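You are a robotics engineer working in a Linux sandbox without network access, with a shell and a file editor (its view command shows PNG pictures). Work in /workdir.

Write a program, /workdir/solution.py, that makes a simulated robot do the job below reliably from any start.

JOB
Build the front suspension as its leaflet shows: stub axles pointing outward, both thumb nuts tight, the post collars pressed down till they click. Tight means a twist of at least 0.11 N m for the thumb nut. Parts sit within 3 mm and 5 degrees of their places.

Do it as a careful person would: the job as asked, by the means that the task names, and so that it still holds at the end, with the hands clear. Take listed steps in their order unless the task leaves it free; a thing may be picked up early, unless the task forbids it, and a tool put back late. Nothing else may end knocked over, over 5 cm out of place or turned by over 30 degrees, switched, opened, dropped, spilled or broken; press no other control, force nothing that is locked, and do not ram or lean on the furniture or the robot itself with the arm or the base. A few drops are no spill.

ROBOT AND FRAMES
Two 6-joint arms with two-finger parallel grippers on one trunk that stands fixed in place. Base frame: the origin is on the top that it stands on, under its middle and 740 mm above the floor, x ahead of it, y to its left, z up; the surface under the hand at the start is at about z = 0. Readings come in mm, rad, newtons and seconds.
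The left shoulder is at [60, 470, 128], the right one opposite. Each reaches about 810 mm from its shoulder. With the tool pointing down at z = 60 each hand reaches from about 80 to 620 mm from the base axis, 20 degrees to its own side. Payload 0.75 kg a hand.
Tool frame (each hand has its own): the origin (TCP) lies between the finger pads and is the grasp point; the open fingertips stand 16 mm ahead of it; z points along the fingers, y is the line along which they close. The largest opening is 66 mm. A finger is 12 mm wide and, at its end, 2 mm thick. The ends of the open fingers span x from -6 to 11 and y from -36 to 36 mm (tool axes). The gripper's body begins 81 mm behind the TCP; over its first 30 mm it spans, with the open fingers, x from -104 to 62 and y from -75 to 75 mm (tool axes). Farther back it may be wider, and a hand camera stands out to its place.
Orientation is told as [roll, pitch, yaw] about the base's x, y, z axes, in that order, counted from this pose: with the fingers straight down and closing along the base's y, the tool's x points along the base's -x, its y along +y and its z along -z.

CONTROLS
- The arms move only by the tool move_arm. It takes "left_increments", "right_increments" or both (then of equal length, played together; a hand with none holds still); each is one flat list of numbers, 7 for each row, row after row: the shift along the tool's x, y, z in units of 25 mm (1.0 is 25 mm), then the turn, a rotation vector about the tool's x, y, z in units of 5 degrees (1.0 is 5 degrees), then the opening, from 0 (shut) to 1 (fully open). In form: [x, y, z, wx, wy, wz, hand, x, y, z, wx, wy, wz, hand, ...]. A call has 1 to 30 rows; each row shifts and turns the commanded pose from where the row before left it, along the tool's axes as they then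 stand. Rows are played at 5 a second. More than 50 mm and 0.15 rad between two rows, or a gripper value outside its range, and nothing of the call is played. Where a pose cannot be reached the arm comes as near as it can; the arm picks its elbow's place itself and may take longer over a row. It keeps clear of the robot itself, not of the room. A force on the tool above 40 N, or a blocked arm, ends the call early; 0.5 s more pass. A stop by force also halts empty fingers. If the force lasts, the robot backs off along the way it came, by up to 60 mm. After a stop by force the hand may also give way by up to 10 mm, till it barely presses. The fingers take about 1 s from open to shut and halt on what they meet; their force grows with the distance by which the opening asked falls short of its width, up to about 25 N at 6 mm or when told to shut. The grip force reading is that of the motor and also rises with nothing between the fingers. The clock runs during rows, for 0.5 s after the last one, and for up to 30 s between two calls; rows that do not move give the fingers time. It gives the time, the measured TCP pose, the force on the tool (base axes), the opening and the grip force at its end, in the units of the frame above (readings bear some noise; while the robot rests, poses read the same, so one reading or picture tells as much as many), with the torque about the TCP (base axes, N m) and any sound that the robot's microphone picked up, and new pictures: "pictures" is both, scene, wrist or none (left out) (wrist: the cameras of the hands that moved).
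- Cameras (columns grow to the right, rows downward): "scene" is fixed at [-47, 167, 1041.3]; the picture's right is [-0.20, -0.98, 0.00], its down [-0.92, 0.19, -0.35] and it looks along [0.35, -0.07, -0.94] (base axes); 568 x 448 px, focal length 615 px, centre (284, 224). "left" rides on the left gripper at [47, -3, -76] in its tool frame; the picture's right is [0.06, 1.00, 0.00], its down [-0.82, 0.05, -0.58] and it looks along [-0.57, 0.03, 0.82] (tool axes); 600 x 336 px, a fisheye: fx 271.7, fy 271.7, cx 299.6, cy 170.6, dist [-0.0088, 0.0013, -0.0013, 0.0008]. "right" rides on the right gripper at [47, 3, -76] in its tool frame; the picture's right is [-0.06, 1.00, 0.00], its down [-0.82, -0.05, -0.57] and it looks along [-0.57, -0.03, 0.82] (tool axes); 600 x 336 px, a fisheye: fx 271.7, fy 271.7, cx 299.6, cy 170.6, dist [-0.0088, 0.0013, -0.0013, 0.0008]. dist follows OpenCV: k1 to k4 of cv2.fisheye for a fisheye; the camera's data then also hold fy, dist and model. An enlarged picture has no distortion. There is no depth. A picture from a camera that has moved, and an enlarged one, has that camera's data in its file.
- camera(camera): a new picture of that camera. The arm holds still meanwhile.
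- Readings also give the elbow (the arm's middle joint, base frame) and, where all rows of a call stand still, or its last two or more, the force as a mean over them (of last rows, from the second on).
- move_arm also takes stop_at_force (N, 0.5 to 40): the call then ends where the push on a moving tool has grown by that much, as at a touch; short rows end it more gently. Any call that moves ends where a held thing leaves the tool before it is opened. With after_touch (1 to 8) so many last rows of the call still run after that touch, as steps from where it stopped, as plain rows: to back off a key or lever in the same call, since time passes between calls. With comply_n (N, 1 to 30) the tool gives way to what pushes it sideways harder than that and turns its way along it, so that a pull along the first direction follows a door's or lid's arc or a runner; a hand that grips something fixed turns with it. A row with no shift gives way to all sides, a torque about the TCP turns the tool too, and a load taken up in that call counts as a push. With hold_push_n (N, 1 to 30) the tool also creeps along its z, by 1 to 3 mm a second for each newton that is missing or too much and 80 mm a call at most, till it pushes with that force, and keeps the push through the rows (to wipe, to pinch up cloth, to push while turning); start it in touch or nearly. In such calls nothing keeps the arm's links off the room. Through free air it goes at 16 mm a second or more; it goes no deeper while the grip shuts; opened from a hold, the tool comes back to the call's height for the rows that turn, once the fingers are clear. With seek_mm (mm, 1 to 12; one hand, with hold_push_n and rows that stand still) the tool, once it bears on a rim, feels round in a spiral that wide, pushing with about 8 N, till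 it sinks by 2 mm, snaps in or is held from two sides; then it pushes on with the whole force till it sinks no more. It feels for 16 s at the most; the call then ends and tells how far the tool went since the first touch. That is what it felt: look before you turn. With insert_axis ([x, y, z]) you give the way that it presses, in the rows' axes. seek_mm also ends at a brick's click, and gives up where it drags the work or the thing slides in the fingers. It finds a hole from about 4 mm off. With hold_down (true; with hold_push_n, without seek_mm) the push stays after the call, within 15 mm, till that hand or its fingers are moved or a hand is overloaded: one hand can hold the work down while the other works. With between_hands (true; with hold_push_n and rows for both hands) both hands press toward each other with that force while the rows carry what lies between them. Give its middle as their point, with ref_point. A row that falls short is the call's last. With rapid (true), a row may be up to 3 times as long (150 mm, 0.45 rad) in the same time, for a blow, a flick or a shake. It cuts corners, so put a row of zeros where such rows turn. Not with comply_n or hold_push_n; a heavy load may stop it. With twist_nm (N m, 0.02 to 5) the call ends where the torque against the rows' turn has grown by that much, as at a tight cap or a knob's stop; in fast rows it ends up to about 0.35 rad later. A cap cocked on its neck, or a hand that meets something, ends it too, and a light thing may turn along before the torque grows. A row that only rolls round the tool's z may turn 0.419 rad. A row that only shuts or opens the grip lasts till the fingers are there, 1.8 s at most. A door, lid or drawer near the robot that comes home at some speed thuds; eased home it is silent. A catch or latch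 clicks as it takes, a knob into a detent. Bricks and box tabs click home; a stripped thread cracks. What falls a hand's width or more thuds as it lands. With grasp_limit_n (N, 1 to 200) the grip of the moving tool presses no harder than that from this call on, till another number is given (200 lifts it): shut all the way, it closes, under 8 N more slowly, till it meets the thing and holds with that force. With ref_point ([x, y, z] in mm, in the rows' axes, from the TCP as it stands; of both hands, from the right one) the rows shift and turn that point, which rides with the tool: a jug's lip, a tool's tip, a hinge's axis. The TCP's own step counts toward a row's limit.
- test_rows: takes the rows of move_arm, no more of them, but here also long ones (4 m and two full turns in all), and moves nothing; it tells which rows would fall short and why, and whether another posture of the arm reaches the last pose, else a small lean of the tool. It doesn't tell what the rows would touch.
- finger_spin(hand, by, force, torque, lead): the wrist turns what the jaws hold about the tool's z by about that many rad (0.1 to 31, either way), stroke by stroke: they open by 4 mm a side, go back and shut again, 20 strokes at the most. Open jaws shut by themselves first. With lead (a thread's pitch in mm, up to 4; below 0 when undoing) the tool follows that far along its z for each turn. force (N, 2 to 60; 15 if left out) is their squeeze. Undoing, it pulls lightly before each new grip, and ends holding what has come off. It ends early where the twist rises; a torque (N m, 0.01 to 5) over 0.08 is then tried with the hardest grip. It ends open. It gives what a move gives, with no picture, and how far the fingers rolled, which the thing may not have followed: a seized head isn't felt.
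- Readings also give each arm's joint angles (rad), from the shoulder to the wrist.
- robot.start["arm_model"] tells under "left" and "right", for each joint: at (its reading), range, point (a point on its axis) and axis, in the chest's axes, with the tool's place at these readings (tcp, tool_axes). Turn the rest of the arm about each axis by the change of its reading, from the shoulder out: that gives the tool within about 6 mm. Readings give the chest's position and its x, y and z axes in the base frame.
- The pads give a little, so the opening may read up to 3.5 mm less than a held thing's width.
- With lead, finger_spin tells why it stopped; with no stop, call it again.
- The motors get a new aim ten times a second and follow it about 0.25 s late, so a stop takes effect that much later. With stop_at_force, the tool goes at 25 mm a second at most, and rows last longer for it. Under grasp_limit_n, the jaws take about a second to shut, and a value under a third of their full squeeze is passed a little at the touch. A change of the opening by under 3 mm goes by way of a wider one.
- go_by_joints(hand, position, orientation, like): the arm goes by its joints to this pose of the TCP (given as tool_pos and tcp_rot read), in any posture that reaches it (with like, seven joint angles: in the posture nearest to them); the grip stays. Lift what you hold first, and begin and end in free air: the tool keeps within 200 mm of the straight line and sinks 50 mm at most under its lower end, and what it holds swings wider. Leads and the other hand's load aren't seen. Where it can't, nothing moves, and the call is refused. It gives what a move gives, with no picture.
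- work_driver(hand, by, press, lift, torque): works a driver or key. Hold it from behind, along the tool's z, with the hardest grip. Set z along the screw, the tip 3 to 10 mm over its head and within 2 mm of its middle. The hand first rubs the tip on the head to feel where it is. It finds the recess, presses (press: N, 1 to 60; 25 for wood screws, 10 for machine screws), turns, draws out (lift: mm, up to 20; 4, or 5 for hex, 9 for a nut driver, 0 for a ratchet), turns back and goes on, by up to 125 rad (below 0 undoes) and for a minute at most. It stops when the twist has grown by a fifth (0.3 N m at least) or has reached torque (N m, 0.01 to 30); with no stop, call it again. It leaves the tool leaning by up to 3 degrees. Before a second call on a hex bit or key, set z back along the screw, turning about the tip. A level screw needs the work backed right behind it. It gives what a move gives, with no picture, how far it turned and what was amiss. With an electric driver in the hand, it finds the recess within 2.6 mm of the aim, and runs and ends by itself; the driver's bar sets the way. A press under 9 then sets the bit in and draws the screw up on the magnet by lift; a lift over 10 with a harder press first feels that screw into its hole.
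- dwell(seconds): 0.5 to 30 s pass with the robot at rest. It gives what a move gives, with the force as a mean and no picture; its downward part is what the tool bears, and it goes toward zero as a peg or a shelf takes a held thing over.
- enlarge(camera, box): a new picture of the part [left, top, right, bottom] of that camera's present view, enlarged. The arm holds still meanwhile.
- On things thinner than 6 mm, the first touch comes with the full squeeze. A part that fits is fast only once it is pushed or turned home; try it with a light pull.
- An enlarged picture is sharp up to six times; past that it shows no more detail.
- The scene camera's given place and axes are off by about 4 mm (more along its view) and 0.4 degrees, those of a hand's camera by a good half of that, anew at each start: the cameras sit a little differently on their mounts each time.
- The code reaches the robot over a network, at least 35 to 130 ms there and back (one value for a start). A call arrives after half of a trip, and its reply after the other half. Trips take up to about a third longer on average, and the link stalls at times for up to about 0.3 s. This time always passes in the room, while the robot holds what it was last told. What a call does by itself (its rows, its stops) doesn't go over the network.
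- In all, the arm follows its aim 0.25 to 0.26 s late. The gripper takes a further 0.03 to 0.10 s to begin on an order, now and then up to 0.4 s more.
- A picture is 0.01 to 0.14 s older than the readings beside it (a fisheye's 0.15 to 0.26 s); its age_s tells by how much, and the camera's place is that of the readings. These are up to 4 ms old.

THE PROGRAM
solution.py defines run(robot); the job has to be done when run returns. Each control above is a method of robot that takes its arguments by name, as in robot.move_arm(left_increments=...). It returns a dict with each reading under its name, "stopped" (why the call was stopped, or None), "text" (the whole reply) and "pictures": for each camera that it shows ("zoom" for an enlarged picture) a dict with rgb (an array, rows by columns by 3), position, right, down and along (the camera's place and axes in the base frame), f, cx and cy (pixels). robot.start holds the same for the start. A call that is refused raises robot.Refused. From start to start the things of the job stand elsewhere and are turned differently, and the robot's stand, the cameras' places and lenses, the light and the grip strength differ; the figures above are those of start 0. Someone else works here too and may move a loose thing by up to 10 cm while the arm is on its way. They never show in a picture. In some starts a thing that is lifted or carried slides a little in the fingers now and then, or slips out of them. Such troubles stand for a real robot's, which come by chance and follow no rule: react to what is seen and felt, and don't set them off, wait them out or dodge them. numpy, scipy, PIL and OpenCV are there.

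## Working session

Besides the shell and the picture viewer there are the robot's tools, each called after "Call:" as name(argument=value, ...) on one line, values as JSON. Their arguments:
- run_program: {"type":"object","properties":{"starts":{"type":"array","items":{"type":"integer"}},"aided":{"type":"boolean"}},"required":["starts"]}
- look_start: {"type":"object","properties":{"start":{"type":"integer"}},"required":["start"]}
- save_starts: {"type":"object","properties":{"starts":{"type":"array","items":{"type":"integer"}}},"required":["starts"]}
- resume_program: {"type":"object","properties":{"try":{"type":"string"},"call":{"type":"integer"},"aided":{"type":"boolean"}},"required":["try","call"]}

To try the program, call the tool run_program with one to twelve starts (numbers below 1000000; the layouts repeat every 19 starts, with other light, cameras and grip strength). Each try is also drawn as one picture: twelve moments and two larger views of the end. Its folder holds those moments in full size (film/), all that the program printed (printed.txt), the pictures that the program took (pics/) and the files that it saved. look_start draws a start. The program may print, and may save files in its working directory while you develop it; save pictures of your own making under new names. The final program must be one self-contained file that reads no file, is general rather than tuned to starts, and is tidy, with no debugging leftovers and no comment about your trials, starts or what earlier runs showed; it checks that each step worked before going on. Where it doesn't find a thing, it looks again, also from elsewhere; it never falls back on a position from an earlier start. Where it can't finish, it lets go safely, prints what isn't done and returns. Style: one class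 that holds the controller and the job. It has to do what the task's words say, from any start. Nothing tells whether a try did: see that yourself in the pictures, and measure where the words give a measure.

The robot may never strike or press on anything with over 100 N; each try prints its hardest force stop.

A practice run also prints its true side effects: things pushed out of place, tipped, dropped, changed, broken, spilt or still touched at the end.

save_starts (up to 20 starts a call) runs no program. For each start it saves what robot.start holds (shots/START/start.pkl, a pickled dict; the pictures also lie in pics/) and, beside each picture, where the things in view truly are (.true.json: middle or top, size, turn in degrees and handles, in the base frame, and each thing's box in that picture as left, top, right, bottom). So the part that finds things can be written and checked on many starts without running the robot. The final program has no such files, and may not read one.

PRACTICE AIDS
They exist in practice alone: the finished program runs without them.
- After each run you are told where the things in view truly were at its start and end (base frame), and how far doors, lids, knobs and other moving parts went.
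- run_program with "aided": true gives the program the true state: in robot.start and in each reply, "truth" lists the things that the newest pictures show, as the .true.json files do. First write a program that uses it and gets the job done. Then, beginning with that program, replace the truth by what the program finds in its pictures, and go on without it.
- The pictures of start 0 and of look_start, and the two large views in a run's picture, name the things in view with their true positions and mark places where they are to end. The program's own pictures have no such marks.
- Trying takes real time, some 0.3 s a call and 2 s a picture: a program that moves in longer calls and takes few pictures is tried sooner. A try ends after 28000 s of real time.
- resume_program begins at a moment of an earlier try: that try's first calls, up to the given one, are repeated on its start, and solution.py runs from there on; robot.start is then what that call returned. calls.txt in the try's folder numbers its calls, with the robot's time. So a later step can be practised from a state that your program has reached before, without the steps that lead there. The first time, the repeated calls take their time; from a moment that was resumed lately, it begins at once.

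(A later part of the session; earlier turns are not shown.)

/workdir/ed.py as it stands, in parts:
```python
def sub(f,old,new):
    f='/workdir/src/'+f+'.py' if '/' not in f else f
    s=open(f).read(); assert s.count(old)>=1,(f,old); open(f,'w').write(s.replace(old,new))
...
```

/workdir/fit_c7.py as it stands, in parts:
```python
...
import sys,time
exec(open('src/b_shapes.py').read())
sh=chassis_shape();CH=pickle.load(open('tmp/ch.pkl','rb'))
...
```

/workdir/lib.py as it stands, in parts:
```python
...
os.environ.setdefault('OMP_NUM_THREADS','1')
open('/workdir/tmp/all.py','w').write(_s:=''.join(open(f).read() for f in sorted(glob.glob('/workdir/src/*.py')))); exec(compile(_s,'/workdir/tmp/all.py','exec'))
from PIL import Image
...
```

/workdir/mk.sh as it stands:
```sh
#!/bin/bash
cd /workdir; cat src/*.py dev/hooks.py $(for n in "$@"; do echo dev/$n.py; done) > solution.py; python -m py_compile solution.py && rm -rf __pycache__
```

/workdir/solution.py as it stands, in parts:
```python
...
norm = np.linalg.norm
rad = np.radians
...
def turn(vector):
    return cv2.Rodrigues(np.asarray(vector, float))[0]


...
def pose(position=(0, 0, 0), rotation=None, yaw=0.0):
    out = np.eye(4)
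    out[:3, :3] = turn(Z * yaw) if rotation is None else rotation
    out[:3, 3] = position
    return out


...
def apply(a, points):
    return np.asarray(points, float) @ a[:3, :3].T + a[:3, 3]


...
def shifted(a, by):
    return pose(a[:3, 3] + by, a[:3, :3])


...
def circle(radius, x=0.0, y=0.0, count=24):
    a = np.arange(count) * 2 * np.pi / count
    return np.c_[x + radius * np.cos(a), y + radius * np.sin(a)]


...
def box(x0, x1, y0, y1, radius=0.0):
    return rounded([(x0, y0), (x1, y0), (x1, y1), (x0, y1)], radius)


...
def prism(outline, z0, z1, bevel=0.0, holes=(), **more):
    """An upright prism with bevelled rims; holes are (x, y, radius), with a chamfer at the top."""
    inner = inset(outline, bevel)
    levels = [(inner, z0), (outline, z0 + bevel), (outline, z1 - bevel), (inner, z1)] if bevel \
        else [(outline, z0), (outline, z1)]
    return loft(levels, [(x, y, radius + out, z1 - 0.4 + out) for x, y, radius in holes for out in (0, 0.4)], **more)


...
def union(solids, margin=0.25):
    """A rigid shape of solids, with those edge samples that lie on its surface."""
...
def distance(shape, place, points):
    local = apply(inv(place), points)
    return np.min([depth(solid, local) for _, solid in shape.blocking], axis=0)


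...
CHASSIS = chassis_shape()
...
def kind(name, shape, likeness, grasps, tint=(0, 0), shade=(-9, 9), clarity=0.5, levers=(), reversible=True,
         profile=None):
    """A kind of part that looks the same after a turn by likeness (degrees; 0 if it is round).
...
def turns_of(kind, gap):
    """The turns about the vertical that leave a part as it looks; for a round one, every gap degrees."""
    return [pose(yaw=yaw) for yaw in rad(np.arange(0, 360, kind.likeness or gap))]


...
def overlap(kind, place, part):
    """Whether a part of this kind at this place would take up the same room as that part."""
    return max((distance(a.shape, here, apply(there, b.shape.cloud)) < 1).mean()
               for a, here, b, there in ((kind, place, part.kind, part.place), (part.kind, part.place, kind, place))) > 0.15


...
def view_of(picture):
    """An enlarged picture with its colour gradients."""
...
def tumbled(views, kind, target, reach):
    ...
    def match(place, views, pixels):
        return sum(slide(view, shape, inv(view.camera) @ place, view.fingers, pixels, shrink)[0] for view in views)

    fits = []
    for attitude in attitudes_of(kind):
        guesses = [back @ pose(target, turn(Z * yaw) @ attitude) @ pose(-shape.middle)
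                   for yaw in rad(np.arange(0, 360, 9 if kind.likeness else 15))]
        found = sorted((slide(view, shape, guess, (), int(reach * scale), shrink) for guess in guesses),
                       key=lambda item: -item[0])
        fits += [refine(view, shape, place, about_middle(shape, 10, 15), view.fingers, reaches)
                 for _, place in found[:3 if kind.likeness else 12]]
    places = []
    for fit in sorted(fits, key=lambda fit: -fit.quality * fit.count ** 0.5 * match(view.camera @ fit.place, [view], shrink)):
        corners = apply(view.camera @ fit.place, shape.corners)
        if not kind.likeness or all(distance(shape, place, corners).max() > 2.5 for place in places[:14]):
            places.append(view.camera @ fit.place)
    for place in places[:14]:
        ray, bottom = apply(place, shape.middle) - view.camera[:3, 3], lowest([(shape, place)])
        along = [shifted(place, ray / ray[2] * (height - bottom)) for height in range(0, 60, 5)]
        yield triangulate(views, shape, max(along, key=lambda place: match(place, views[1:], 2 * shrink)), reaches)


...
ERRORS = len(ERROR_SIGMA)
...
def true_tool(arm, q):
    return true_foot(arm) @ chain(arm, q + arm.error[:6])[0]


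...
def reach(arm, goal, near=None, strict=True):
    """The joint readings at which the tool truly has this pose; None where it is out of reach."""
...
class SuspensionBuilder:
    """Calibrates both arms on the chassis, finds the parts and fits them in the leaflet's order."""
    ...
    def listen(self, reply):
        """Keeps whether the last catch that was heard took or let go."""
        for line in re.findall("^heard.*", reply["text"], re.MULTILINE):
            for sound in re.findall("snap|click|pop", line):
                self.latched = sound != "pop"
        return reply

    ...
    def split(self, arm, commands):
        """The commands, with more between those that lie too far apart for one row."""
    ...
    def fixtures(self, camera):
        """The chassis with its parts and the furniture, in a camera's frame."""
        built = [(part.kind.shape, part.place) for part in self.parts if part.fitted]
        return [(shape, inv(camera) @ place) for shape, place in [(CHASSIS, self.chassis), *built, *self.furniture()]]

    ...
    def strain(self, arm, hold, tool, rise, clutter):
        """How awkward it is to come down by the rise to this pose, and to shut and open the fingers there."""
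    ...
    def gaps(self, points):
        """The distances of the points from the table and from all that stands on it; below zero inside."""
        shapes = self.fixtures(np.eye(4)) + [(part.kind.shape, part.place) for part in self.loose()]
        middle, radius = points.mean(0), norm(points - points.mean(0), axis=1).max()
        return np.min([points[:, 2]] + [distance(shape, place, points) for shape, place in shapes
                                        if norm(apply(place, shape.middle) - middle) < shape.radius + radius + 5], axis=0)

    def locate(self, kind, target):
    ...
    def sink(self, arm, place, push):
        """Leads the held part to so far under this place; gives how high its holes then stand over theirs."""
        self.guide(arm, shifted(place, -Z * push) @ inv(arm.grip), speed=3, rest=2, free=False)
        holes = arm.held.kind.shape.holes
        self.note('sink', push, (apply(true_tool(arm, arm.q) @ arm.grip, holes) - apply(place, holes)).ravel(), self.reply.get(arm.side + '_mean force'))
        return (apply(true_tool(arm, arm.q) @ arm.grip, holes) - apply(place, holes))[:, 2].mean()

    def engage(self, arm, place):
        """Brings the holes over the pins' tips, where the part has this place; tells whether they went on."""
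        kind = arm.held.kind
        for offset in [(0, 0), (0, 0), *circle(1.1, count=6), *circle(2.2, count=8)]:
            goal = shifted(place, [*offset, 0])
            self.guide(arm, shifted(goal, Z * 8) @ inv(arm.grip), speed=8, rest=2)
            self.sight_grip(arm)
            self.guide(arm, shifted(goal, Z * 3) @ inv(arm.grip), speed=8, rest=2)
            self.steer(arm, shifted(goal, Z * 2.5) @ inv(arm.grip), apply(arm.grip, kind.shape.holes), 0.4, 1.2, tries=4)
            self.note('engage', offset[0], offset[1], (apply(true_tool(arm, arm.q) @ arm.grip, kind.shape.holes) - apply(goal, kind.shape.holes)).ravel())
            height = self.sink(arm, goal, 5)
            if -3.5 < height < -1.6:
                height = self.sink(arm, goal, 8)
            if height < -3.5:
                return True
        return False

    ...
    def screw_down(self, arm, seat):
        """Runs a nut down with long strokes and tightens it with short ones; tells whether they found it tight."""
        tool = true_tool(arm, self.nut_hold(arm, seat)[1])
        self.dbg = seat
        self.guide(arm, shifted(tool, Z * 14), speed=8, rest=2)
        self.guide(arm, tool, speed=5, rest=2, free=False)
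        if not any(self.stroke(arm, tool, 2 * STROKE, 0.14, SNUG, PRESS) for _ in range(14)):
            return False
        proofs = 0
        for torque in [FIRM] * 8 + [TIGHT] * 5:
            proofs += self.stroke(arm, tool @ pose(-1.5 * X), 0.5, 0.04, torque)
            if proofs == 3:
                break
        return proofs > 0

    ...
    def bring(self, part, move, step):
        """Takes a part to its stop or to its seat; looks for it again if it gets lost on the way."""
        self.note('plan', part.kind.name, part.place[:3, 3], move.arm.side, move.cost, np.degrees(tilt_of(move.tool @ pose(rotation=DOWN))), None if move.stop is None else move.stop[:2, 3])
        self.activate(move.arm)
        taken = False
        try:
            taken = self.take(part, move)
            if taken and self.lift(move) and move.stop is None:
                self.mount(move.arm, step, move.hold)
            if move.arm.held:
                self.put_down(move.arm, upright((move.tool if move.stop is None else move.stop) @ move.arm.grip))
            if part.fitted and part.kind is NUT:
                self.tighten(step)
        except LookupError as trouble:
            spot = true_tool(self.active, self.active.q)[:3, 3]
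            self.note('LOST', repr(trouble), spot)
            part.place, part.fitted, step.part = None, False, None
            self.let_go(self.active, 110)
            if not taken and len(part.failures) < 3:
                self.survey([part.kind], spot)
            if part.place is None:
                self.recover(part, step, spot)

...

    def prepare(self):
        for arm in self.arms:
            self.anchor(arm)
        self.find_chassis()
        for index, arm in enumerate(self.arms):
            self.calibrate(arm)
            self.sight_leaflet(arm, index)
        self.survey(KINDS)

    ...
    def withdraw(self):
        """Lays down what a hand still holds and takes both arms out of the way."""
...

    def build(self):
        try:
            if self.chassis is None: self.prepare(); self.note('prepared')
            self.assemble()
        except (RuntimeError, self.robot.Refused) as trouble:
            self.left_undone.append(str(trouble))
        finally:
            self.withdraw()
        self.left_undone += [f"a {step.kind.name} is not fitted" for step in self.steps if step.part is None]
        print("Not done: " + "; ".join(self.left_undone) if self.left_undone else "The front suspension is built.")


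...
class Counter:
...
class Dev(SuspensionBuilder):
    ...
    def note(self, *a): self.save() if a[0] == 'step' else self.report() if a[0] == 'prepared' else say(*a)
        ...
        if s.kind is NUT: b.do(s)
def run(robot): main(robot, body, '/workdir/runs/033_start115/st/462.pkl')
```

Call:
resume_program(try="033_start115", call=462, aided=true)

```text
start 115: the program ran to its end; ended at 1910 s after 732 calls; force stops 0; side effects: none; picture: runs/034_start115/film.png
truly, at the start (base frame, mm): riser block middle [461.0, 72.0, 4.0], turned -92.0 degrees; lower wishbone middle [383.0, 167.0, 23.0], turned -116.0 degrees; left steering block middle [174.0, 99.0, 9.0], turned 27.0 degrees; kingpin spring middle [350.0, 357.0, 6.0], turned -80.0 degrees; upper wishbone middle [269.0, 225.0, 4.0], turned 73.0 degrees; riser block middle [165.0, 20.0, 4.0], turned 65.0 degrees; lower wishbone middle [91.0, -141.0, 23.0], turned -38.0 degrees; right steering block middle [368.0, -159.0, 9.0], turned -44.0 degrees; kingpin spring middle [279.0, -68.0, 6.0], turned 45.0 degrees; upper wishbone middle [217.0, -172.0, 4.0], turned -117.0 degrees; cross brace middle [397.0, -327.0, 4.0], turned -57.0 degrees; foam bumper middle [530.0, 319.0, 11.0], turned 16.0 degrees; bumper plate middle [457.0, -60.0, 4.0], turned -65.0 degrees; thumb nut middle [226.0, 39.0, 6.0], turned -109.0 degrees; post collar middle [278.0, 136.0, 5.0], turned -107.0 degrees; thumb nut middle [180.0, -94.0, 6.0], turned -98.0 degrees
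truly, at the end (base frame, mm): riser block middle [367.0, 34.0, 27.0], turned 90.0 degrees; lower wishbone middle [367.0, 63.0, 53.0], turned 90.0 degrees; left steering block middle [379.0, 100.0, 47.0], turned -90.0 degrees; kingpin spring middle [367.0, -71.0, 59.0], turned -38.0 degrees; upper wishbone middle [367.0, 63.0, 70.0], turned 90.0 degrees; riser block middle [367.0, -14.0, 27.0], turned 90.0 degrees; lower wishbone middle [367.0, -43.0, 53.0], turned -90.0 degrees; right steering block middle [379.0, -80.0, 47.0], turned -90.0 degrees; kingpin spring middle [368.0, 92.0, 59.0], turned -105.0 degrees; upper wishbone middle [367.0, -42.0, 70.0], turned -90.0 degrees; cross brace middle [383.0, 10.0, 78.0], turned 90.0 degrees; foam bumper middle [530.0, 319.0, 11.0], turned 16.0 degrees; bumper plate middle [457.0, -60.0, 4.0], turned -65.0 degrees; thumb nut middle [383.0, 34.0, 87.0], turned 79.0 degrees; post collar middle [278.0, 136.0, 5.0], turned -107.0 degrees; thumb nut middle [383.0, -14.0, 87.0], turned -78.0 degrees
wall 3198 cpu 17
```

```bash
cd /workdir; grep -E "WR|ARM" runs/034_start115/log.txt | cut -c18-200
```

```text
ARM left
WR run tw 0.080 slip rolled 241 T -0.01->0.05 w 14.80 19.60 [-0.38 -0.18  7.93] [0.03 0.12 6.44] nut (-111.0, 92.0)
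WR run tw 0.080 slip rolled 240 T 0.03->0.06 w 14.80 19.40 [-0.5   0.03  6.43] [-0.3   0.15  5.12] nut (9.0, 91.0)
WR run tw 0.080 slip rolled 240 T 0.03->0.01 w 14.80 19.40 [-0.42  0.13  6.92] [-0.53  0.23  5.21] nut (129.0, 91.0)
WR run tw 0.080 slip rolled 240 T 0.01->0.05 w 14.80 19.00 [-0.28  0.26  5.82] [-0.37  0.25  3.93] nut (-111.0, 90.0)
WR run tw 0.080 slip rolled 241 T 0.00->0.03 w 14.80 19.30 [-0.62 -0.69  9.03] [0.23 0.12 7.74] nut (8.0, 90.0)
WR run tw 0.080 slip rolled 240 T 0.01->0.02 w 14.80 19.00 [-0.09  0.46  8.42] [-0.29  0.32  6.73] nut (128.0, 89.0)
WR run tw 0.080 slip rolled 240 T 0.01->0.00 w 14.80 19.40 [-0.26 -0.19  8.75] [0.15 0.12 7.35] nut (-111.0, 88.0)
WR run tw 0.080 slip rolled 240 T -0.01->0.06 w 14.80 19.10 [-0.16  0.02  7.55] [-0.36  0.12  6.85] nut (9.0, 88.0)
WR run tw 0.080 slip rolled 240 T -0.01->0.08 w 14.80 19.10 [-0.39 -0.2   7.94] [-0.09 -0.06  6.52] nut (131.0, 87.0)
WR run tw 0.080 STOP rolled  22 T 0.03->0.01 w 14.80 19.10 [-0.48 -0.38  7.73] [-0.59 -0.05  7.52] nut (108.0, 87.0)
WR std tw 0.140 slip rolled  28 T -0.02->0.17 w 14.50 19.50 [ 0.03  1.21 10.86] [-1.21 -0.82 11.04] nut (105.0, 87.0)
WR std tw 0.140 slip rolled  28 T 0.08->0.16 w 14.80 19.60 [0.52 2.25 8.03] [3.65 3.74 8.3 ] nut (104.0, 87.0)
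WR std tw 0.140 slip rolled  28 T 0.01->0.12 w 14.80 19.30 [0.29 1.41 4.5 ] [0.37 0.67 4.9 ] nut (103.0, 87.0)
WR std tw 0.140 slip rolled  28 T 0.02->0.13 w 14.80 19.30 [0.44 1.83 8.55] [2.58 2.75 9.47] nut (102.0, 87.0)
WR std tw 0.140 slip rolled  28 T 0.02->0.13 w 14.80 19.60 [0.5  2.11 7.8 ] [2.76 3.16 7.76] nut (101.0, 87.0)
WR std tw 0.140 slip rolled  28 T 0.03->0.12 w 14.80 19.40 [0.04 1.36 7.13] [1.47 1.84 7.66] nut (100.0, 87.0)
WR std tw 0.140 slip rolled  28 T 0.01->0.11 w 14.80 19.80 [0.13 1.53 8.54] [1.16 1.43 8.76] nut (99.0, 87.0)
WR std tw 0.140 slip rolled  28 T 0.01->0.09 w 14.80 19.30 [-0.08  1.02  8.64] [0.37 1.11 8.87] nut (98.0, 87.0)
WR std tw 0.120 slip rolled  28 T -0.01->0.07 w 14.80 19.40 [0.37 1.68 6.3 ] [1.43 1.46 7.24] nut (97.0, 87.0)
WR std tw 0.120 slip rolled  28 T -0.03->0.07 w 14.80 19.20 [0.17 1.67 7.21] [0.7  1.05 7.43] nut (97.0, 87.0)
WR std tw 0.120 STOP rolled   7 T 0.00->0.01 w 14.80 18.70 [0.18 1.57 6.81] [0.1  1.35 6.72] nut (96.0, 87.0)
WR deep tw 0.140 slip rolled  28 T -0.04->0.07 w 14.80 19.50 [0.01 1.35 7.03] [0.55 1.12 7.35] nut (95.0, 87.0)
WR deep tw 0.140 slip rolled  28 T 0.01->0.02 w 14.80 19.40 [0.38 1.42 5.29] [-0.11  0.05  5.11] nut (94.0, 87.0)
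WR deep tw 0.140 slip rolled  28 T -0.01->0.07 w 14.80 19.40 [0.02 0.82 3.34] [1.96 2.19 4.64] nut (94.0, 87.0)
WR deep tw 0.140 slip rolled  28 T 0.01->0.07 w 14.80 19.60 [0.04 1.23 8.15] [0.05 0.9  8.76] nut (93.0, 87.0)
WR x-3 tw 0.140 slip rolled  28 T 0.00->0.13 w 15.10 19.00 [0.71 2.87 7.12] [3.7  3.64 7.49] nut (92.0, 87.0)
WR x-3 tw 0.140 slip rolled  28 T -0.02->0.14 w 15.10 19.60 [0.92 3.17 7.43] [4.43 4.29 7.98] nut (91.0, 87.0)
WR x-3 tw 0.140 slip rolled  28 T -0.05->0.11 w 15.10 19.40 [1.06 3.87 8.15] [3.54 3.62 8.21] nut (91.0, 87.0)
WR x+1 tw 0.140 slip rolled  28 T -0.02->0.09 w 13.60 19.50 [-0.98 -1.5   9.94] [-3.96 -2.77 10.22] nut (91.0, 87.0)
WR x+1 tw 0.140 slip rolled  28 T 0.00->0.10 w 15.10 19.60 [-0.16  0.23  9.24] [-0.37  0.01  9.25] nut (90.0, 87.0)
WR x+1 tw 0.140 slip rolled  28 T -0.02->0.08 w 14.20 20.40 [-0.91 -1.12  4.2 ] [-3.47 -2.54  4.47] nut (89.0, 87.0)
WR strong tw 0.060 STOP rolled   1 T -0.02->0.00 w 14.80 33.30 [0.44 2.06 8.24] [0.44 1.96 8.34] nut (89.0, 87.0)
WR strong tw 0.080 STOP rolled   6 T 0.02->-0.03 w 14.50 32.80 [0.33 2.06 9.54] [0.5  1.77 9.72] nut (89.0, 87.0)
WR strong tw 0.090 STOP rolled   7 T -0.03->-0.03 w 14.50 33.30 [0.1  1.35 7.62] [0.32 1.48 7.82] nut (89.0, 87.0)
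WR strong tw 0.100 STOP rolled   7 T -0.07->-0.03 w 14.50 33.00 [0.19 1.28 8.41] [0.31 1.27 8.42] nut (89.0, 87.0)
WR strong tw 0.110 STOP rolled   8 T -0.05->0.01 w 14.50 32.70 [0.3  1.58 8.01] [0.52 1.57 8.02] nut (88.0, 87.0)
WR strong tw 0.120 STOP rolled  10 T -0.02->-0.01 w 14.50 33.30 [-0.08  1.07  7.12] [0.22 1.28 7.22] nut (88.0, 87.0)
WR strong tw 0.130 STOP rolled  11 T -0.06->-0.04 w 14.50 32.50 [0.01 0.95 7.23] [0.32 1.27 7.32] nut (87.0, 87.0)
WR strong tw 0.140 STOP rolled  12 T 0.00->-0.01 w 14.50 32.90 [0.01 1.06 7.62] [0.24 0.85 7.74] nut (86.0, 87.0)
WR strong tw 0.150 STOP rolled  14 T -0.02->0.03 w 14.50 32.70 [-0.17  0.63  7.84] [0.13 0.84 8.04] nut (86.0, 87.0)
WR strong tw 0.160 STOP rolled  15 T -0.06->-0.03 w 14.50 32.90 [-0.07  0.73  7.54] [0.43 1.05 8.03] nut (85.0, 87.0)
WR strong tw 0.180 STOP rolled  19 T -0.02->0.03 w 14.50 32.80 [0.01 1.04 8.13] [0.34 1.04 8.34] nut (83.0, 87.0)
WR strong tw 0.200 STOP rolled  22 T -0.03->0.05 w 14.50 32.90 [-0.08  0.83  8.24] [0.37 1.04 8.55] nut (81.0, 87.0)
WR strong tw 0.220 slip rolled  27 T -0.06->0.21 w 14.80 32.60 [-0.29  0.31  8.54] [0.17 0.92 8.56] nut (79.0, 87.0)
 ARM right
 WR run tw 0.050 slip rolled 240 T -0.03->0.06 w 14.50 33.40 [-0.21  0.35  7.  ] [0.01 0.18 6.29] nut (84.0, 92.0)
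 WR run tw 0.050 slip rolled 240 T 0.01->0.04 w 14.50 33.10 [-0.89  0.46  5.78] [ 0.16 -0.27  5.05] nut (-154.0, 91.0)
 WR run tw 0.050 slip rolled 240 T -0.05->0.05 w 14.50 33.20 [-0.47  0.4   9.07] [0.34 0.26 8.47] nut (-34.0, 91.0)
 WR run tw 0.050 slip rolled 240 T 0.00->0.04 w 14.50 32.70 [-0.07  0.27  7.17] [-0.18  0.45  6.58] nut (87.0, 90.0)
 WR run tw 0.050 slip rolled 240 T -0.07->0.00 w 14.50 34.10 [-0.49  0.35  8.28] [0.05 0.16 7.36] nut (-153.0, 90.0)
 WR run tw 0.050 slip rolled 240 T 0.05->0.03 w 14.50 33.60 [1.5  0.42 9.15] [-0.86  1.81  8.18] nut (-32.0, 89.0)
 WR run tw 0.050 slip rolled 241 T 0.02->0.04 w 14.50 32.60 [-0.82  0.3   8.6 ] [ 0.2  -0.05  7.69] nut (87.0, 88.0)
 WR run tw 0.050 slip rolled 241 T -0.03->0.02 w 14.50 33.30 [-0.29  0.47  6.98] [-0.06  0.1   6.26] nut (-153.0, 88.0)
 WR run tw 0.050 slip rolled 240 T 0.04->0.08 w 14.50 33.40 [-0.6   0.57  8.19] [ 0.29 -0.29  7.09] nut (-33.0, 87.0)
 WR run tw 0.050 STOP rolled   6 T 0.01->0.01 w 14.50 33.20 [-0.12  0.55  5.8 ] [-0.07  0.52  5.82] nut (-39.0, 87.0)
1 WR strong tw 0.030 STOP rolled   4 T -0.04->0.02 w 14.50 32.50 [ 0.69  0.4  13.34] [ 1.09  0.34 12.35] nut (-37.0, 87.0)
1 WR strong tw 0.030 STOP rolled   1 T 0.05->-0.01 w 14.50 33.00 [-5.02  0.54  9.93] [-5.1   0.68  9.82] nut (-36.0, 87.0)
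1 WR strong tw 0.040 STOP rolled   1 T 0.04->-0.01 w 14.50 33.00 [-1.27  0.48  4.67] [-1.32  0.46  4.7 ] nut (-37.0, 87.0)
1 WR strong tw 0.050 STOP rolled  19 T 0.02->0.00 w 14.50 33.00 [-1.45  0.5   6.56] [-1.44  1.03  6.55] nut (-52.0, 87.0)
1 WR strong tw 0.060 STOP rolled   0 T -0.06->0.01 w 14.80 32.60 [-1.47  0.53  6.76] [-1.47  0.52  6.76] nut (-53.0, 87.0)
1 WR strong tw 0.070 STOP rolled   1 T 0.01->0.01 w 14.80 32.90 [-1.57  0.53  6.86] [-1.6   0.5   6.87] nut (-54.0, 87.0)
1 WR strong tw 0.080 STOP rolled   1 T -0.01->0.00 w 14.80 33.60 [-1.19  0.21  4.57] [-1.17  0.3   4.56] nut (-55.0, 87.0)
1 WR strong tw 0.090 STOP rolled   1 T 0.03->0.09 w 14.50 32.70 [-2.38  0.6   8.67] [-2.36  0.67  8.65] nut (-56.0, 87.0)
1 WR strong tw 0.100 STOP rolled   1 T 0.02->0.04 w 14.80 33.30 [-2.1   0.47  3.57] [-2.05  0.54  3.54] nut (-58.0, 87.0)
1 WR strong tw 0.110 STOP rolled   1 T -0.01->0.07 w 14.50 32.40 [-0.92  0.49  8.2 ] [-0.95  0.51  8.06] nut (-59.0, 87.0)
1 WR strong tw 0.120 STOP rolled   1 T -0.02->0.02 w 14.50 32.70 [-2.02  0.41  7.6 ] [-2.09  0.49  7.68] nut (-61.0, 87.0)
1 WR strong tw 0.130 STOP rolled   2 T 0.00->0.04 w 14.50 33.10 [-2.1   0.39  7.88] [-2.08  0.53  7.88] nut (-63.0, 87.0)
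1 WR strong tw 0.140 STOP rolled   3 T 0.00->0.06 w 14.50 33.00 [-0.89  0.6   8.23] [-1.04  0.66  8.45] nut (-64.0, 87.0)
1 WR strong tw 0.150 STOP rolled   6 T 0.03->0.02 w 14.50 33.20 [-1.45  0.54  4.75] [-1.88  0.77  4.97] nut (-66.0, 87.0)
1 WR strong tw 0.160 STOP rolled   7 T 0.00->0.06 w 14.50 32.30 [-2.02  0.4   7.3 ] [-2.21  0.7   7.29] nut (-68.0, 87.0)
1 WR strong tw 0.180 STOP rolled   9 T -0.02->0.09 w 14.50 32.90 [0.07 0.52 7.36] [-0.23  0.53  7.46] nut (-69.0, 87.0)
1 WR strong tw 0.200 slip rolled  33 T -0.01->0.14 w 14.80 32.90 [-2.05  0.42  6.34] [-4.38  3.58  6.98] nut (-71.0, 87.0)
1 WR strong tw 0.220 slip rolled  34 T -0.06->0.15 w 14.50 33.70 [-0.87  0.59  8.57] [-2.45  2.27  8.57] nut (-74.0, 87.0)
1 WR strong tw 0.250 slip rolled  33 T -0.01->0.12 w 14.80 32.80 [-2.3   0.58  7.58] [-4.38  3.74  8.08] nut (-76.0, 87.0)
1 WR strong tw 0.250 slip rolled  34 T 0.03->0.11 w 14.50 33.00 [-0.65  0.5  10.36] [-0.62  1.1  11.05] nut (-78.0, 87.0)
```

```bash
cd /workdir && cat > mkfinal.py <<'EOF'
import glob, re
text = "".join(open(f).read() for f in sorted(glob.glob("src/*.py")))
text = text.replace("if self.chassis is None: self.prepare(); self.note('prepared')", "self.prepare()")
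text = text.replace("except LookupError as trouble:", "except LookupError:")
lines = [l for l in text.split("\n") if not re.match(r"\s*self\.(note\(|dbg )", l)]
text = "\n".join(lines).rstrip() + "\n\n\ndef run(robot):\n    SuspensionBuilder(robot).build()\n"
assert "note(" not in text and "dbg" not in text
open("solution.py", "w").write(text)
EOF
cat ed.py; python mkfinal.py; awk 'length>120 {print FILENAME": "FNR": "length": "$0}' solution.py; python -m pyflakes solution.py 2>&1 | head; python -m pycodestyle --max-line-length=120 solution.py 2>&1 | head -20; wc solution.py
```

```text
def sub(f,old,new):
    f='/workdir/src/'+f+'.py' if '/' not in f else f
    s=open(f).read(); assert s.count(old)>=1,(f,old); open(f,'w').write(s.replace(old,new))
def between(f,a,b,new):
    f='/workdir/src/'+f+'.py'
    s=open(f).read(); i=s.index(a); j=s.index(b,i) if b else len(s); open(f,'w').write(s[:i]+new+s[j:])
solution.py: 332: 124:     return union([prism(box(-7, 7, -7, 7, 1.9), 0, 14, 0.4, gap=1), prism(circle(3.6), 13, 16.8, 0.4, [(0, 0, 2.3)], gap=1),
solution.py: 445: 124:                for a, here, b, there in ((kind, place, part.kind, part.place), (part.kind, part.place, kind, place))) > 0.15
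solution.py: 697: 126:     for fit in sorted(fits, key=lambda fit: -fit.quality * fit.count ** 0.5 * match(view.camera @ fit.place, [view], shrink)):
solution.py: 748: 128:     return Record(side=side, sense=sense, zero=zero, home=home, limits=limits, axes=axes, points=points, error=np.zeros(ERRORS),
solution.py: 868: 122:                 yield Record(kind=kind, tool=tool, width=np.ptp(pad), slack=8, clear=-(deep + 12) * (place @ tool)[:3, 2],
solution.py: 869: 123:                              cost=off / 30 + 12 / deep + 8 / np.ptp(pad), rest=kind.shape.point[kind.shape.owner != index])
solution.py: 880: 131:         layings.append((6 * tilt + 3 * (tilt > rad(25)) + fall / 3 + abs(pitch) + 2 * abs(roll), shifted(tool, Z * (fall - part))))
solution.py: 913: 133:         self.parts = [Record(kind=step.kind, place=None, fitted=False, quality=0.0, failures=[], clear=False) for step in self.steps]
solution.py: 937: 124:         position, orientation, like = (self.reply[f"{arm.side}_{name}"] for name in ("tool_pos", "tcp_rot", "joint angles"))
solution.py: 990: 122:             q = reach(arm, pose(start[:3, 3] + share * miss[:3], turn(share * miss[3:]) @ start[:3, :3]), q, strict=False)
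solution.py: 1125: 121:         view = view_of(self.listen(self.robot.enlarge(camera=arm.side, box=[int(v) for v in frame]))["pictures"]["zoom"])
solution.py: 1230: 131:             gains = [np.linalg.slogdet(np.eye(len(information)) + self.covariance @ information)[1] - 0.7 * np.abs(q - arm.q).max()
solution.py: 1274: 123:         cells = cells[np.all([distance(shape, place, cells + Z * 3) > 10 for shape, place in self.fixtures(np.eye(4))], 0)]
solution.py: 1329: 122:         guesses = [pose((*middle, 0), yaw=yaw) @ pose(-kind.middle) for yaw in rad(np.arange(0, kind.likeness or 1, 7.5))]
solution.py: 1438: 122:                                         if norm(apply(place, shape.middle) - middle) < shape.radius + radius + 5], axis=0)
solution.py: 1457: 124:         known = [(CHASSIS, self.chassis)] + [(part.kind.shape, part.place) for part in self.parts if part.place is not None]
solution.py: 1475: 121:         """Shifts that raise a part with these points, at once or after a step aside, with costs for grazing anything."""
solution.py: 1702: 121:             self.steer(arm, shifted(goal, Z * 2.5) @ inv(arm.grip), apply(arm.grip, kind.shape.holes), 0.4, 1.2, tries=4)
solution.py: 1736: 135:         spin = min(turns_of(kind, 10), key=lambda spin: self.strain(arm, hold, seat @ spin @ hold.tool, Z * (step.entry + 6), clutter))
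python3.13: No module named pyflakes
python3.13: No module named pycodestyle
  1954  12546 102661 solution.py
```

```bash
cd /workdir && cat > /tmp/e1.py <<'EOF'
import sys; sys.path.insert(0, '/workdir')
from ed import sub
sub('b_shapes', '''    return union([prism(box(-7, 7, -7, 7, 1.9), 0, 14, 0.4, gap=1), prism(circle(3.6), 13, 16.8, 0.4, [(0, 0, 2.3)], gap=1),
''', '''    return union([prism(box(-7, 7, -7, 7, 1.9), 0, 14, 0.4, gap=1),
                  prism(circle(3.6), 13, 16.8, 0.4, [(0, 0, 2.3)], gap=1),
''')
sub('b_shapes', '''    return max((distance(a.shape, here, apply(there, b.shape.cloud)) < 1).mean()
               for a, here, b, there in ((kind, place, part.kind, part.place), (part.kind, part.place, kind, place))) > 0.15
''', '''    pairs = (kind, place, part.kind, part.place), (part.kind, part.place, kind, place)
    return max((distance(a.shape, here, apply(there, b.shape.cloud)) < 1).mean() for a, here, b, there in pairs) > 0.15
''')
sub('c_view', '''    places = []
    for fit in sorted(fits, key=lambda fit: -fit.quality * fit.count ** 0.5 * match(view.camera @ fit.place, [view], shrink)):
''', '''    fits.sort(key=lambda fit: -fit.quality * fit.count ** 0.5 * match(view.camera @ fit.place, [view], shrink))
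    places = []
    for fit in fits:
''')
sub('d_arm', '''limits=limits, axes=axes, points=points, error=np.zeros(ERRORS),
                  mount=''', '''limits=limits, axes=axes, points=points,
                  error=np.zeros(ERRORS), mount=''')
sub('d_arm', '''                yield Record(kind=kind, tool=tool, width=np.ptp(pad), slack=8, clear=-(deep + 12) * (place @ tool)[:3, 2],
                             cost=off / 30 + 12 / deep + 8 / np.ptp(pad), rest=kind.shape.point[kind.shape.owner != index])
''', '''                yield Record(kind=kind, tool=tool, width=np.ptp(pad), slack=8,
                             clear=-(deep + 12) * (place @ tool)[:3, 2], cost=off / 30 + 12 / deep + 8 / np.ptp(pad),
                             rest=kind.shape.point[kind.shape.owner != index])
''')
sub('d_arm', '''        layings.append((6 * tilt + 3 * (tilt > rad(25)) + fall / 3 + abs(pitch) + 2 * abs(roll), shifted(tool, Z * (fall - part))))
''', '''        cost = 6 * tilt + 3 * (tilt > rad(25)) + fall / 3 + abs(pitch) + 2 * abs(roll)
        layings.append((cost, shifted(tool, Z * (fall - part))))
''')
sub('e_ctl', '''failures=[], clear=False) for step in self.steps]''', '''failures=[], clear=False)
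                      for step in self.steps]''')
sub('e_ctl', '''        position, orientation, like = (self.reply[f"{arm.side}_{name}"] for name in ("tool_pos", "tcp_rot", "joint angles"))
''', '''        position, orientation, like = (self.reply[f"{arm.side}_{name}"]
                                       for name in ("tool_pos", "tcp_rot", "joint angles"))
''')
sub('e_ctl', '''            q = reach(arm, pose(start[:3, 3] + share * miss[:3], turn(share * miss[3:]) @ start[:3, :3]), q, strict=False)
            way.append(q)
''', '''            tool = pose(start[:3, 3] + share * miss[:3], turn(share * miss[3:]) @ start[:3, :3])
            way.append(q := reach(arm, tool, q, strict=False))
''')
sub('e_ctl', '''        view = view_of(self.listen(self.robot.enlarge(camera=arm.side, box=[int(v) for v in frame]))["pictures"]["zoom"])
''', '''        reply = self.listen(self.robot.enlarge(camera=arm.side, box=[int(v) for v in frame]))
        view = view_of(reply["pictures"]["zoom"])
''')
sub('e_ctl', '''@ information)[1] - 0.7 * np.abs(q - arm.q).max()
                     for q, information in choices]''', '''@ information)[1]
                     - 0.7 * np.abs(q - arm.q).max() for q, information in choices]''')
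sub('f_find', '''        cells = cells[np.all([distance(shape, place, cells + Z * 3) > 10 for shape, place in self.fixtures(np.eye(4))], 0)]
''', '''        for shape, place in self.fixtures(np.eye(4)):
            cells = cells[distance(shape, place, cells + Z * 3) > 10]
''')
sub('f_find', '''@ pose(-kind.middle) for yaw in rad(np.arange(0, kind.likeness or 1, 7.5))]''', '''@ pose(-kind.middle)
                   for yaw in rad(np.arange(0, kind.likeness or 1, 7.5))]''')
sub('g_rescue', '''        return np.min([points[:, 2]] + [distance(shape, place, points) for shape, place in shapes
                                        if norm(apply(place, shape.middle) - middle) < shape.radius + radius + 5], axis=0)
''', '''        gaps = [distance(shape, place, points) for shape, place in shapes
                if norm(apply(place, shape.middle) - middle) < shape.radius + radius + 5]
        return np.min([points[:, 2], *gaps], axis=0)
''')
sub('g_rescue', '''        known = [(CHASSIS, self.chassis)] + [(part.kind.shape, part.place) for part in self.parts if part.place is not None]
''', '''        known = [(CHASSIS, self.chassis)]
        known += [(part.kind.shape, part.place) for part in self.parts if part.place is not None]
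''')
sub('g_rescue', '''Shifts that raise a part with these points, at once or after a step aside, with costs for grazing anything.''', '''Shifts that raise a part with these points, at once or after a step aside, with costs for grazing.''')
sub('h_job', '''        kind = arm.held.kind
        for offset in [(0, 0), (0, 0)''', '''        holes = arm.held.kind.shape.holes
        for offset in [(0, 0), (0, 0)''')
sub('h_job', '''apply(arm.grip, kind.shape.holes), 0.4, 1.2, tries=4)''', '''apply(arm.grip, holes), 0.4, 1.2, tries=4)''')
sub('h_job', '''(apply(true_tool(arm, arm.q) @ arm.grip, kind.shape.holes) - apply(goal, kind.shape.holes)).ravel())''', '''(apply(true_tool(arm, arm.q) @ arm.grip, holes) - apply(goal, holes)).ravel())''')
sub('h_job', '''        spin = min(turns_of(kind, 10), key=lambda spin: self.strain(''', '''        spin = min(turns_of(kind, 10),
                   key=lambda spin: self.strain(''')
sub('h_job', 'if proofs == 3:', 'if proofs == 4:')
sub('h_job', '''        except (RuntimeError, self.robot.Refused) as trouble:
            self.left_undone.append(str(trouble))
        finally:
            self.withdraw()
        self.left_undone += [f"a {step.kind.name} is not fitted" for step in self.steps if step.part is None]
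        print("Not done: " + "; ".join(self.left_undone) if self.left_undone else "The front suspension is built.")
''', '''        except Exception as trouble:
            self.left_undone.append(str(trouble))
        self.withdraw()
        if missing := [step.kind.name for step in self.steps if step.part is None]:
            self.left_undone.append("still to be fitted: " + ", ".join(missing))
        print("Not done: " + "; ".join(self.left_undone) if self.left_undone else "The front suspension is built.")
''')
sub('h_job', '''    def build(self):
''', '''    def build(self):
        """Does the job; whatever stops it, the hands let go and what is left is told."""
''')
sub('h_job', '''    def prepare(self):
''', '''    def prepare(self):
        """Finds the chassis, the leaflet and the parts, and learns the errors of both arms."""
''')
EOF
cp -r src old/src_034; python /tmp/e1.py && python mkfinal.py; awk 'length>120 {print FILENAME": "FNR": "length": "$0}' solution.py
cat > /tmp/unused.py <<'EOF'
import ast, re, collections
src=open('/workdir/solution.py').read(); tree=ast.parse(src)
words=collections.Counter(re.findall(r'[A-Za-z_]\w*', src))
for n in ast.walk(tree):
    if isinstance(n,(ast.FunctionDef,)):
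        if words[n.name]<2: print('unused def', n.name)
        stores=[x.id for x in ast.walk(n) if isinstance(x,ast.Name) and isinstance(x.ctx,ast.Store)]+[a.arg for a in n.args.args]
        loads={x.id for x in ast.walk(n) if isinstance(x,ast.Name) and isinstance(x.ctx,ast.Load)}
        for s in set(stores)-loads-{'_'}: print('unused var', n.name, s)
for n in tree.body:
    if isinstance(n,ast.Assign):
        for x in ast.walk(n):
            if isinstance(x,ast.Name) and isinstance(x.ctx,ast.Store) and words[x.id]<2: print('unused const', x.id)
import builtins, symtable
g={*dir(builtins)}
st=symtable.symtable(src,'s','exec'); g|={s.get_name() for s in st.get_symbols() if s.is_assigned() or s.is_imported() or s.is_namespace()}
def walk(t):
    for s in t.get_symbols():
        if s.is_global() and s.get_name() not in g: print('undefined', t.get_name(), s.get_name())
    for c in t.get_children(): walk(c)
walk(st)
EOF
python /tmp/unused.py; grep -n "#" solution.py
```

```text
unused def __init__
unused var split self
unused var load_of self
unused var viewpoint self
unused var heading self
18:# ---------------------------------------------------------------- poses (mm and rad, 4 x 4 matrices)
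99:# ---------------------------------------------------------------- outlines, solids and shapes
262:# ---------------------------------------------------------------- the hand, the chassis and the parts
453:# ---------------------------------------------------------------- finding shapes in pictures
724:# ---------------------------------------------------------------- an arm's geometry
887:# ---------------------------------------------------------------- the controller and the job
921:    # ------------------------------------------------------------ moving
1038:    # ------------------------------------------------------------ keeping clear
1118:    # ------------------------------------------------------------ seeing
1159:    # ------------------------------------------------------------ calibrating
1259:    # ------------------------------------------------------------ finding the parts
1348:    # ------------------------------------------------------------ choosing how to hold a part
1440:    # ------------------------------------------------------------ getting back a part that fell
1592:    # ------------------------------------------------------------ picking up and putting down
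1676:    # ------------------------------------------------------------ fitting
1758:        with suppress(LookupError):  # a part that slips out here may have fallen on to its pins
1805:    # ------------------------------------------------------------ tightening a nut
1862:    # ------------------------------------------------------------ the job
```

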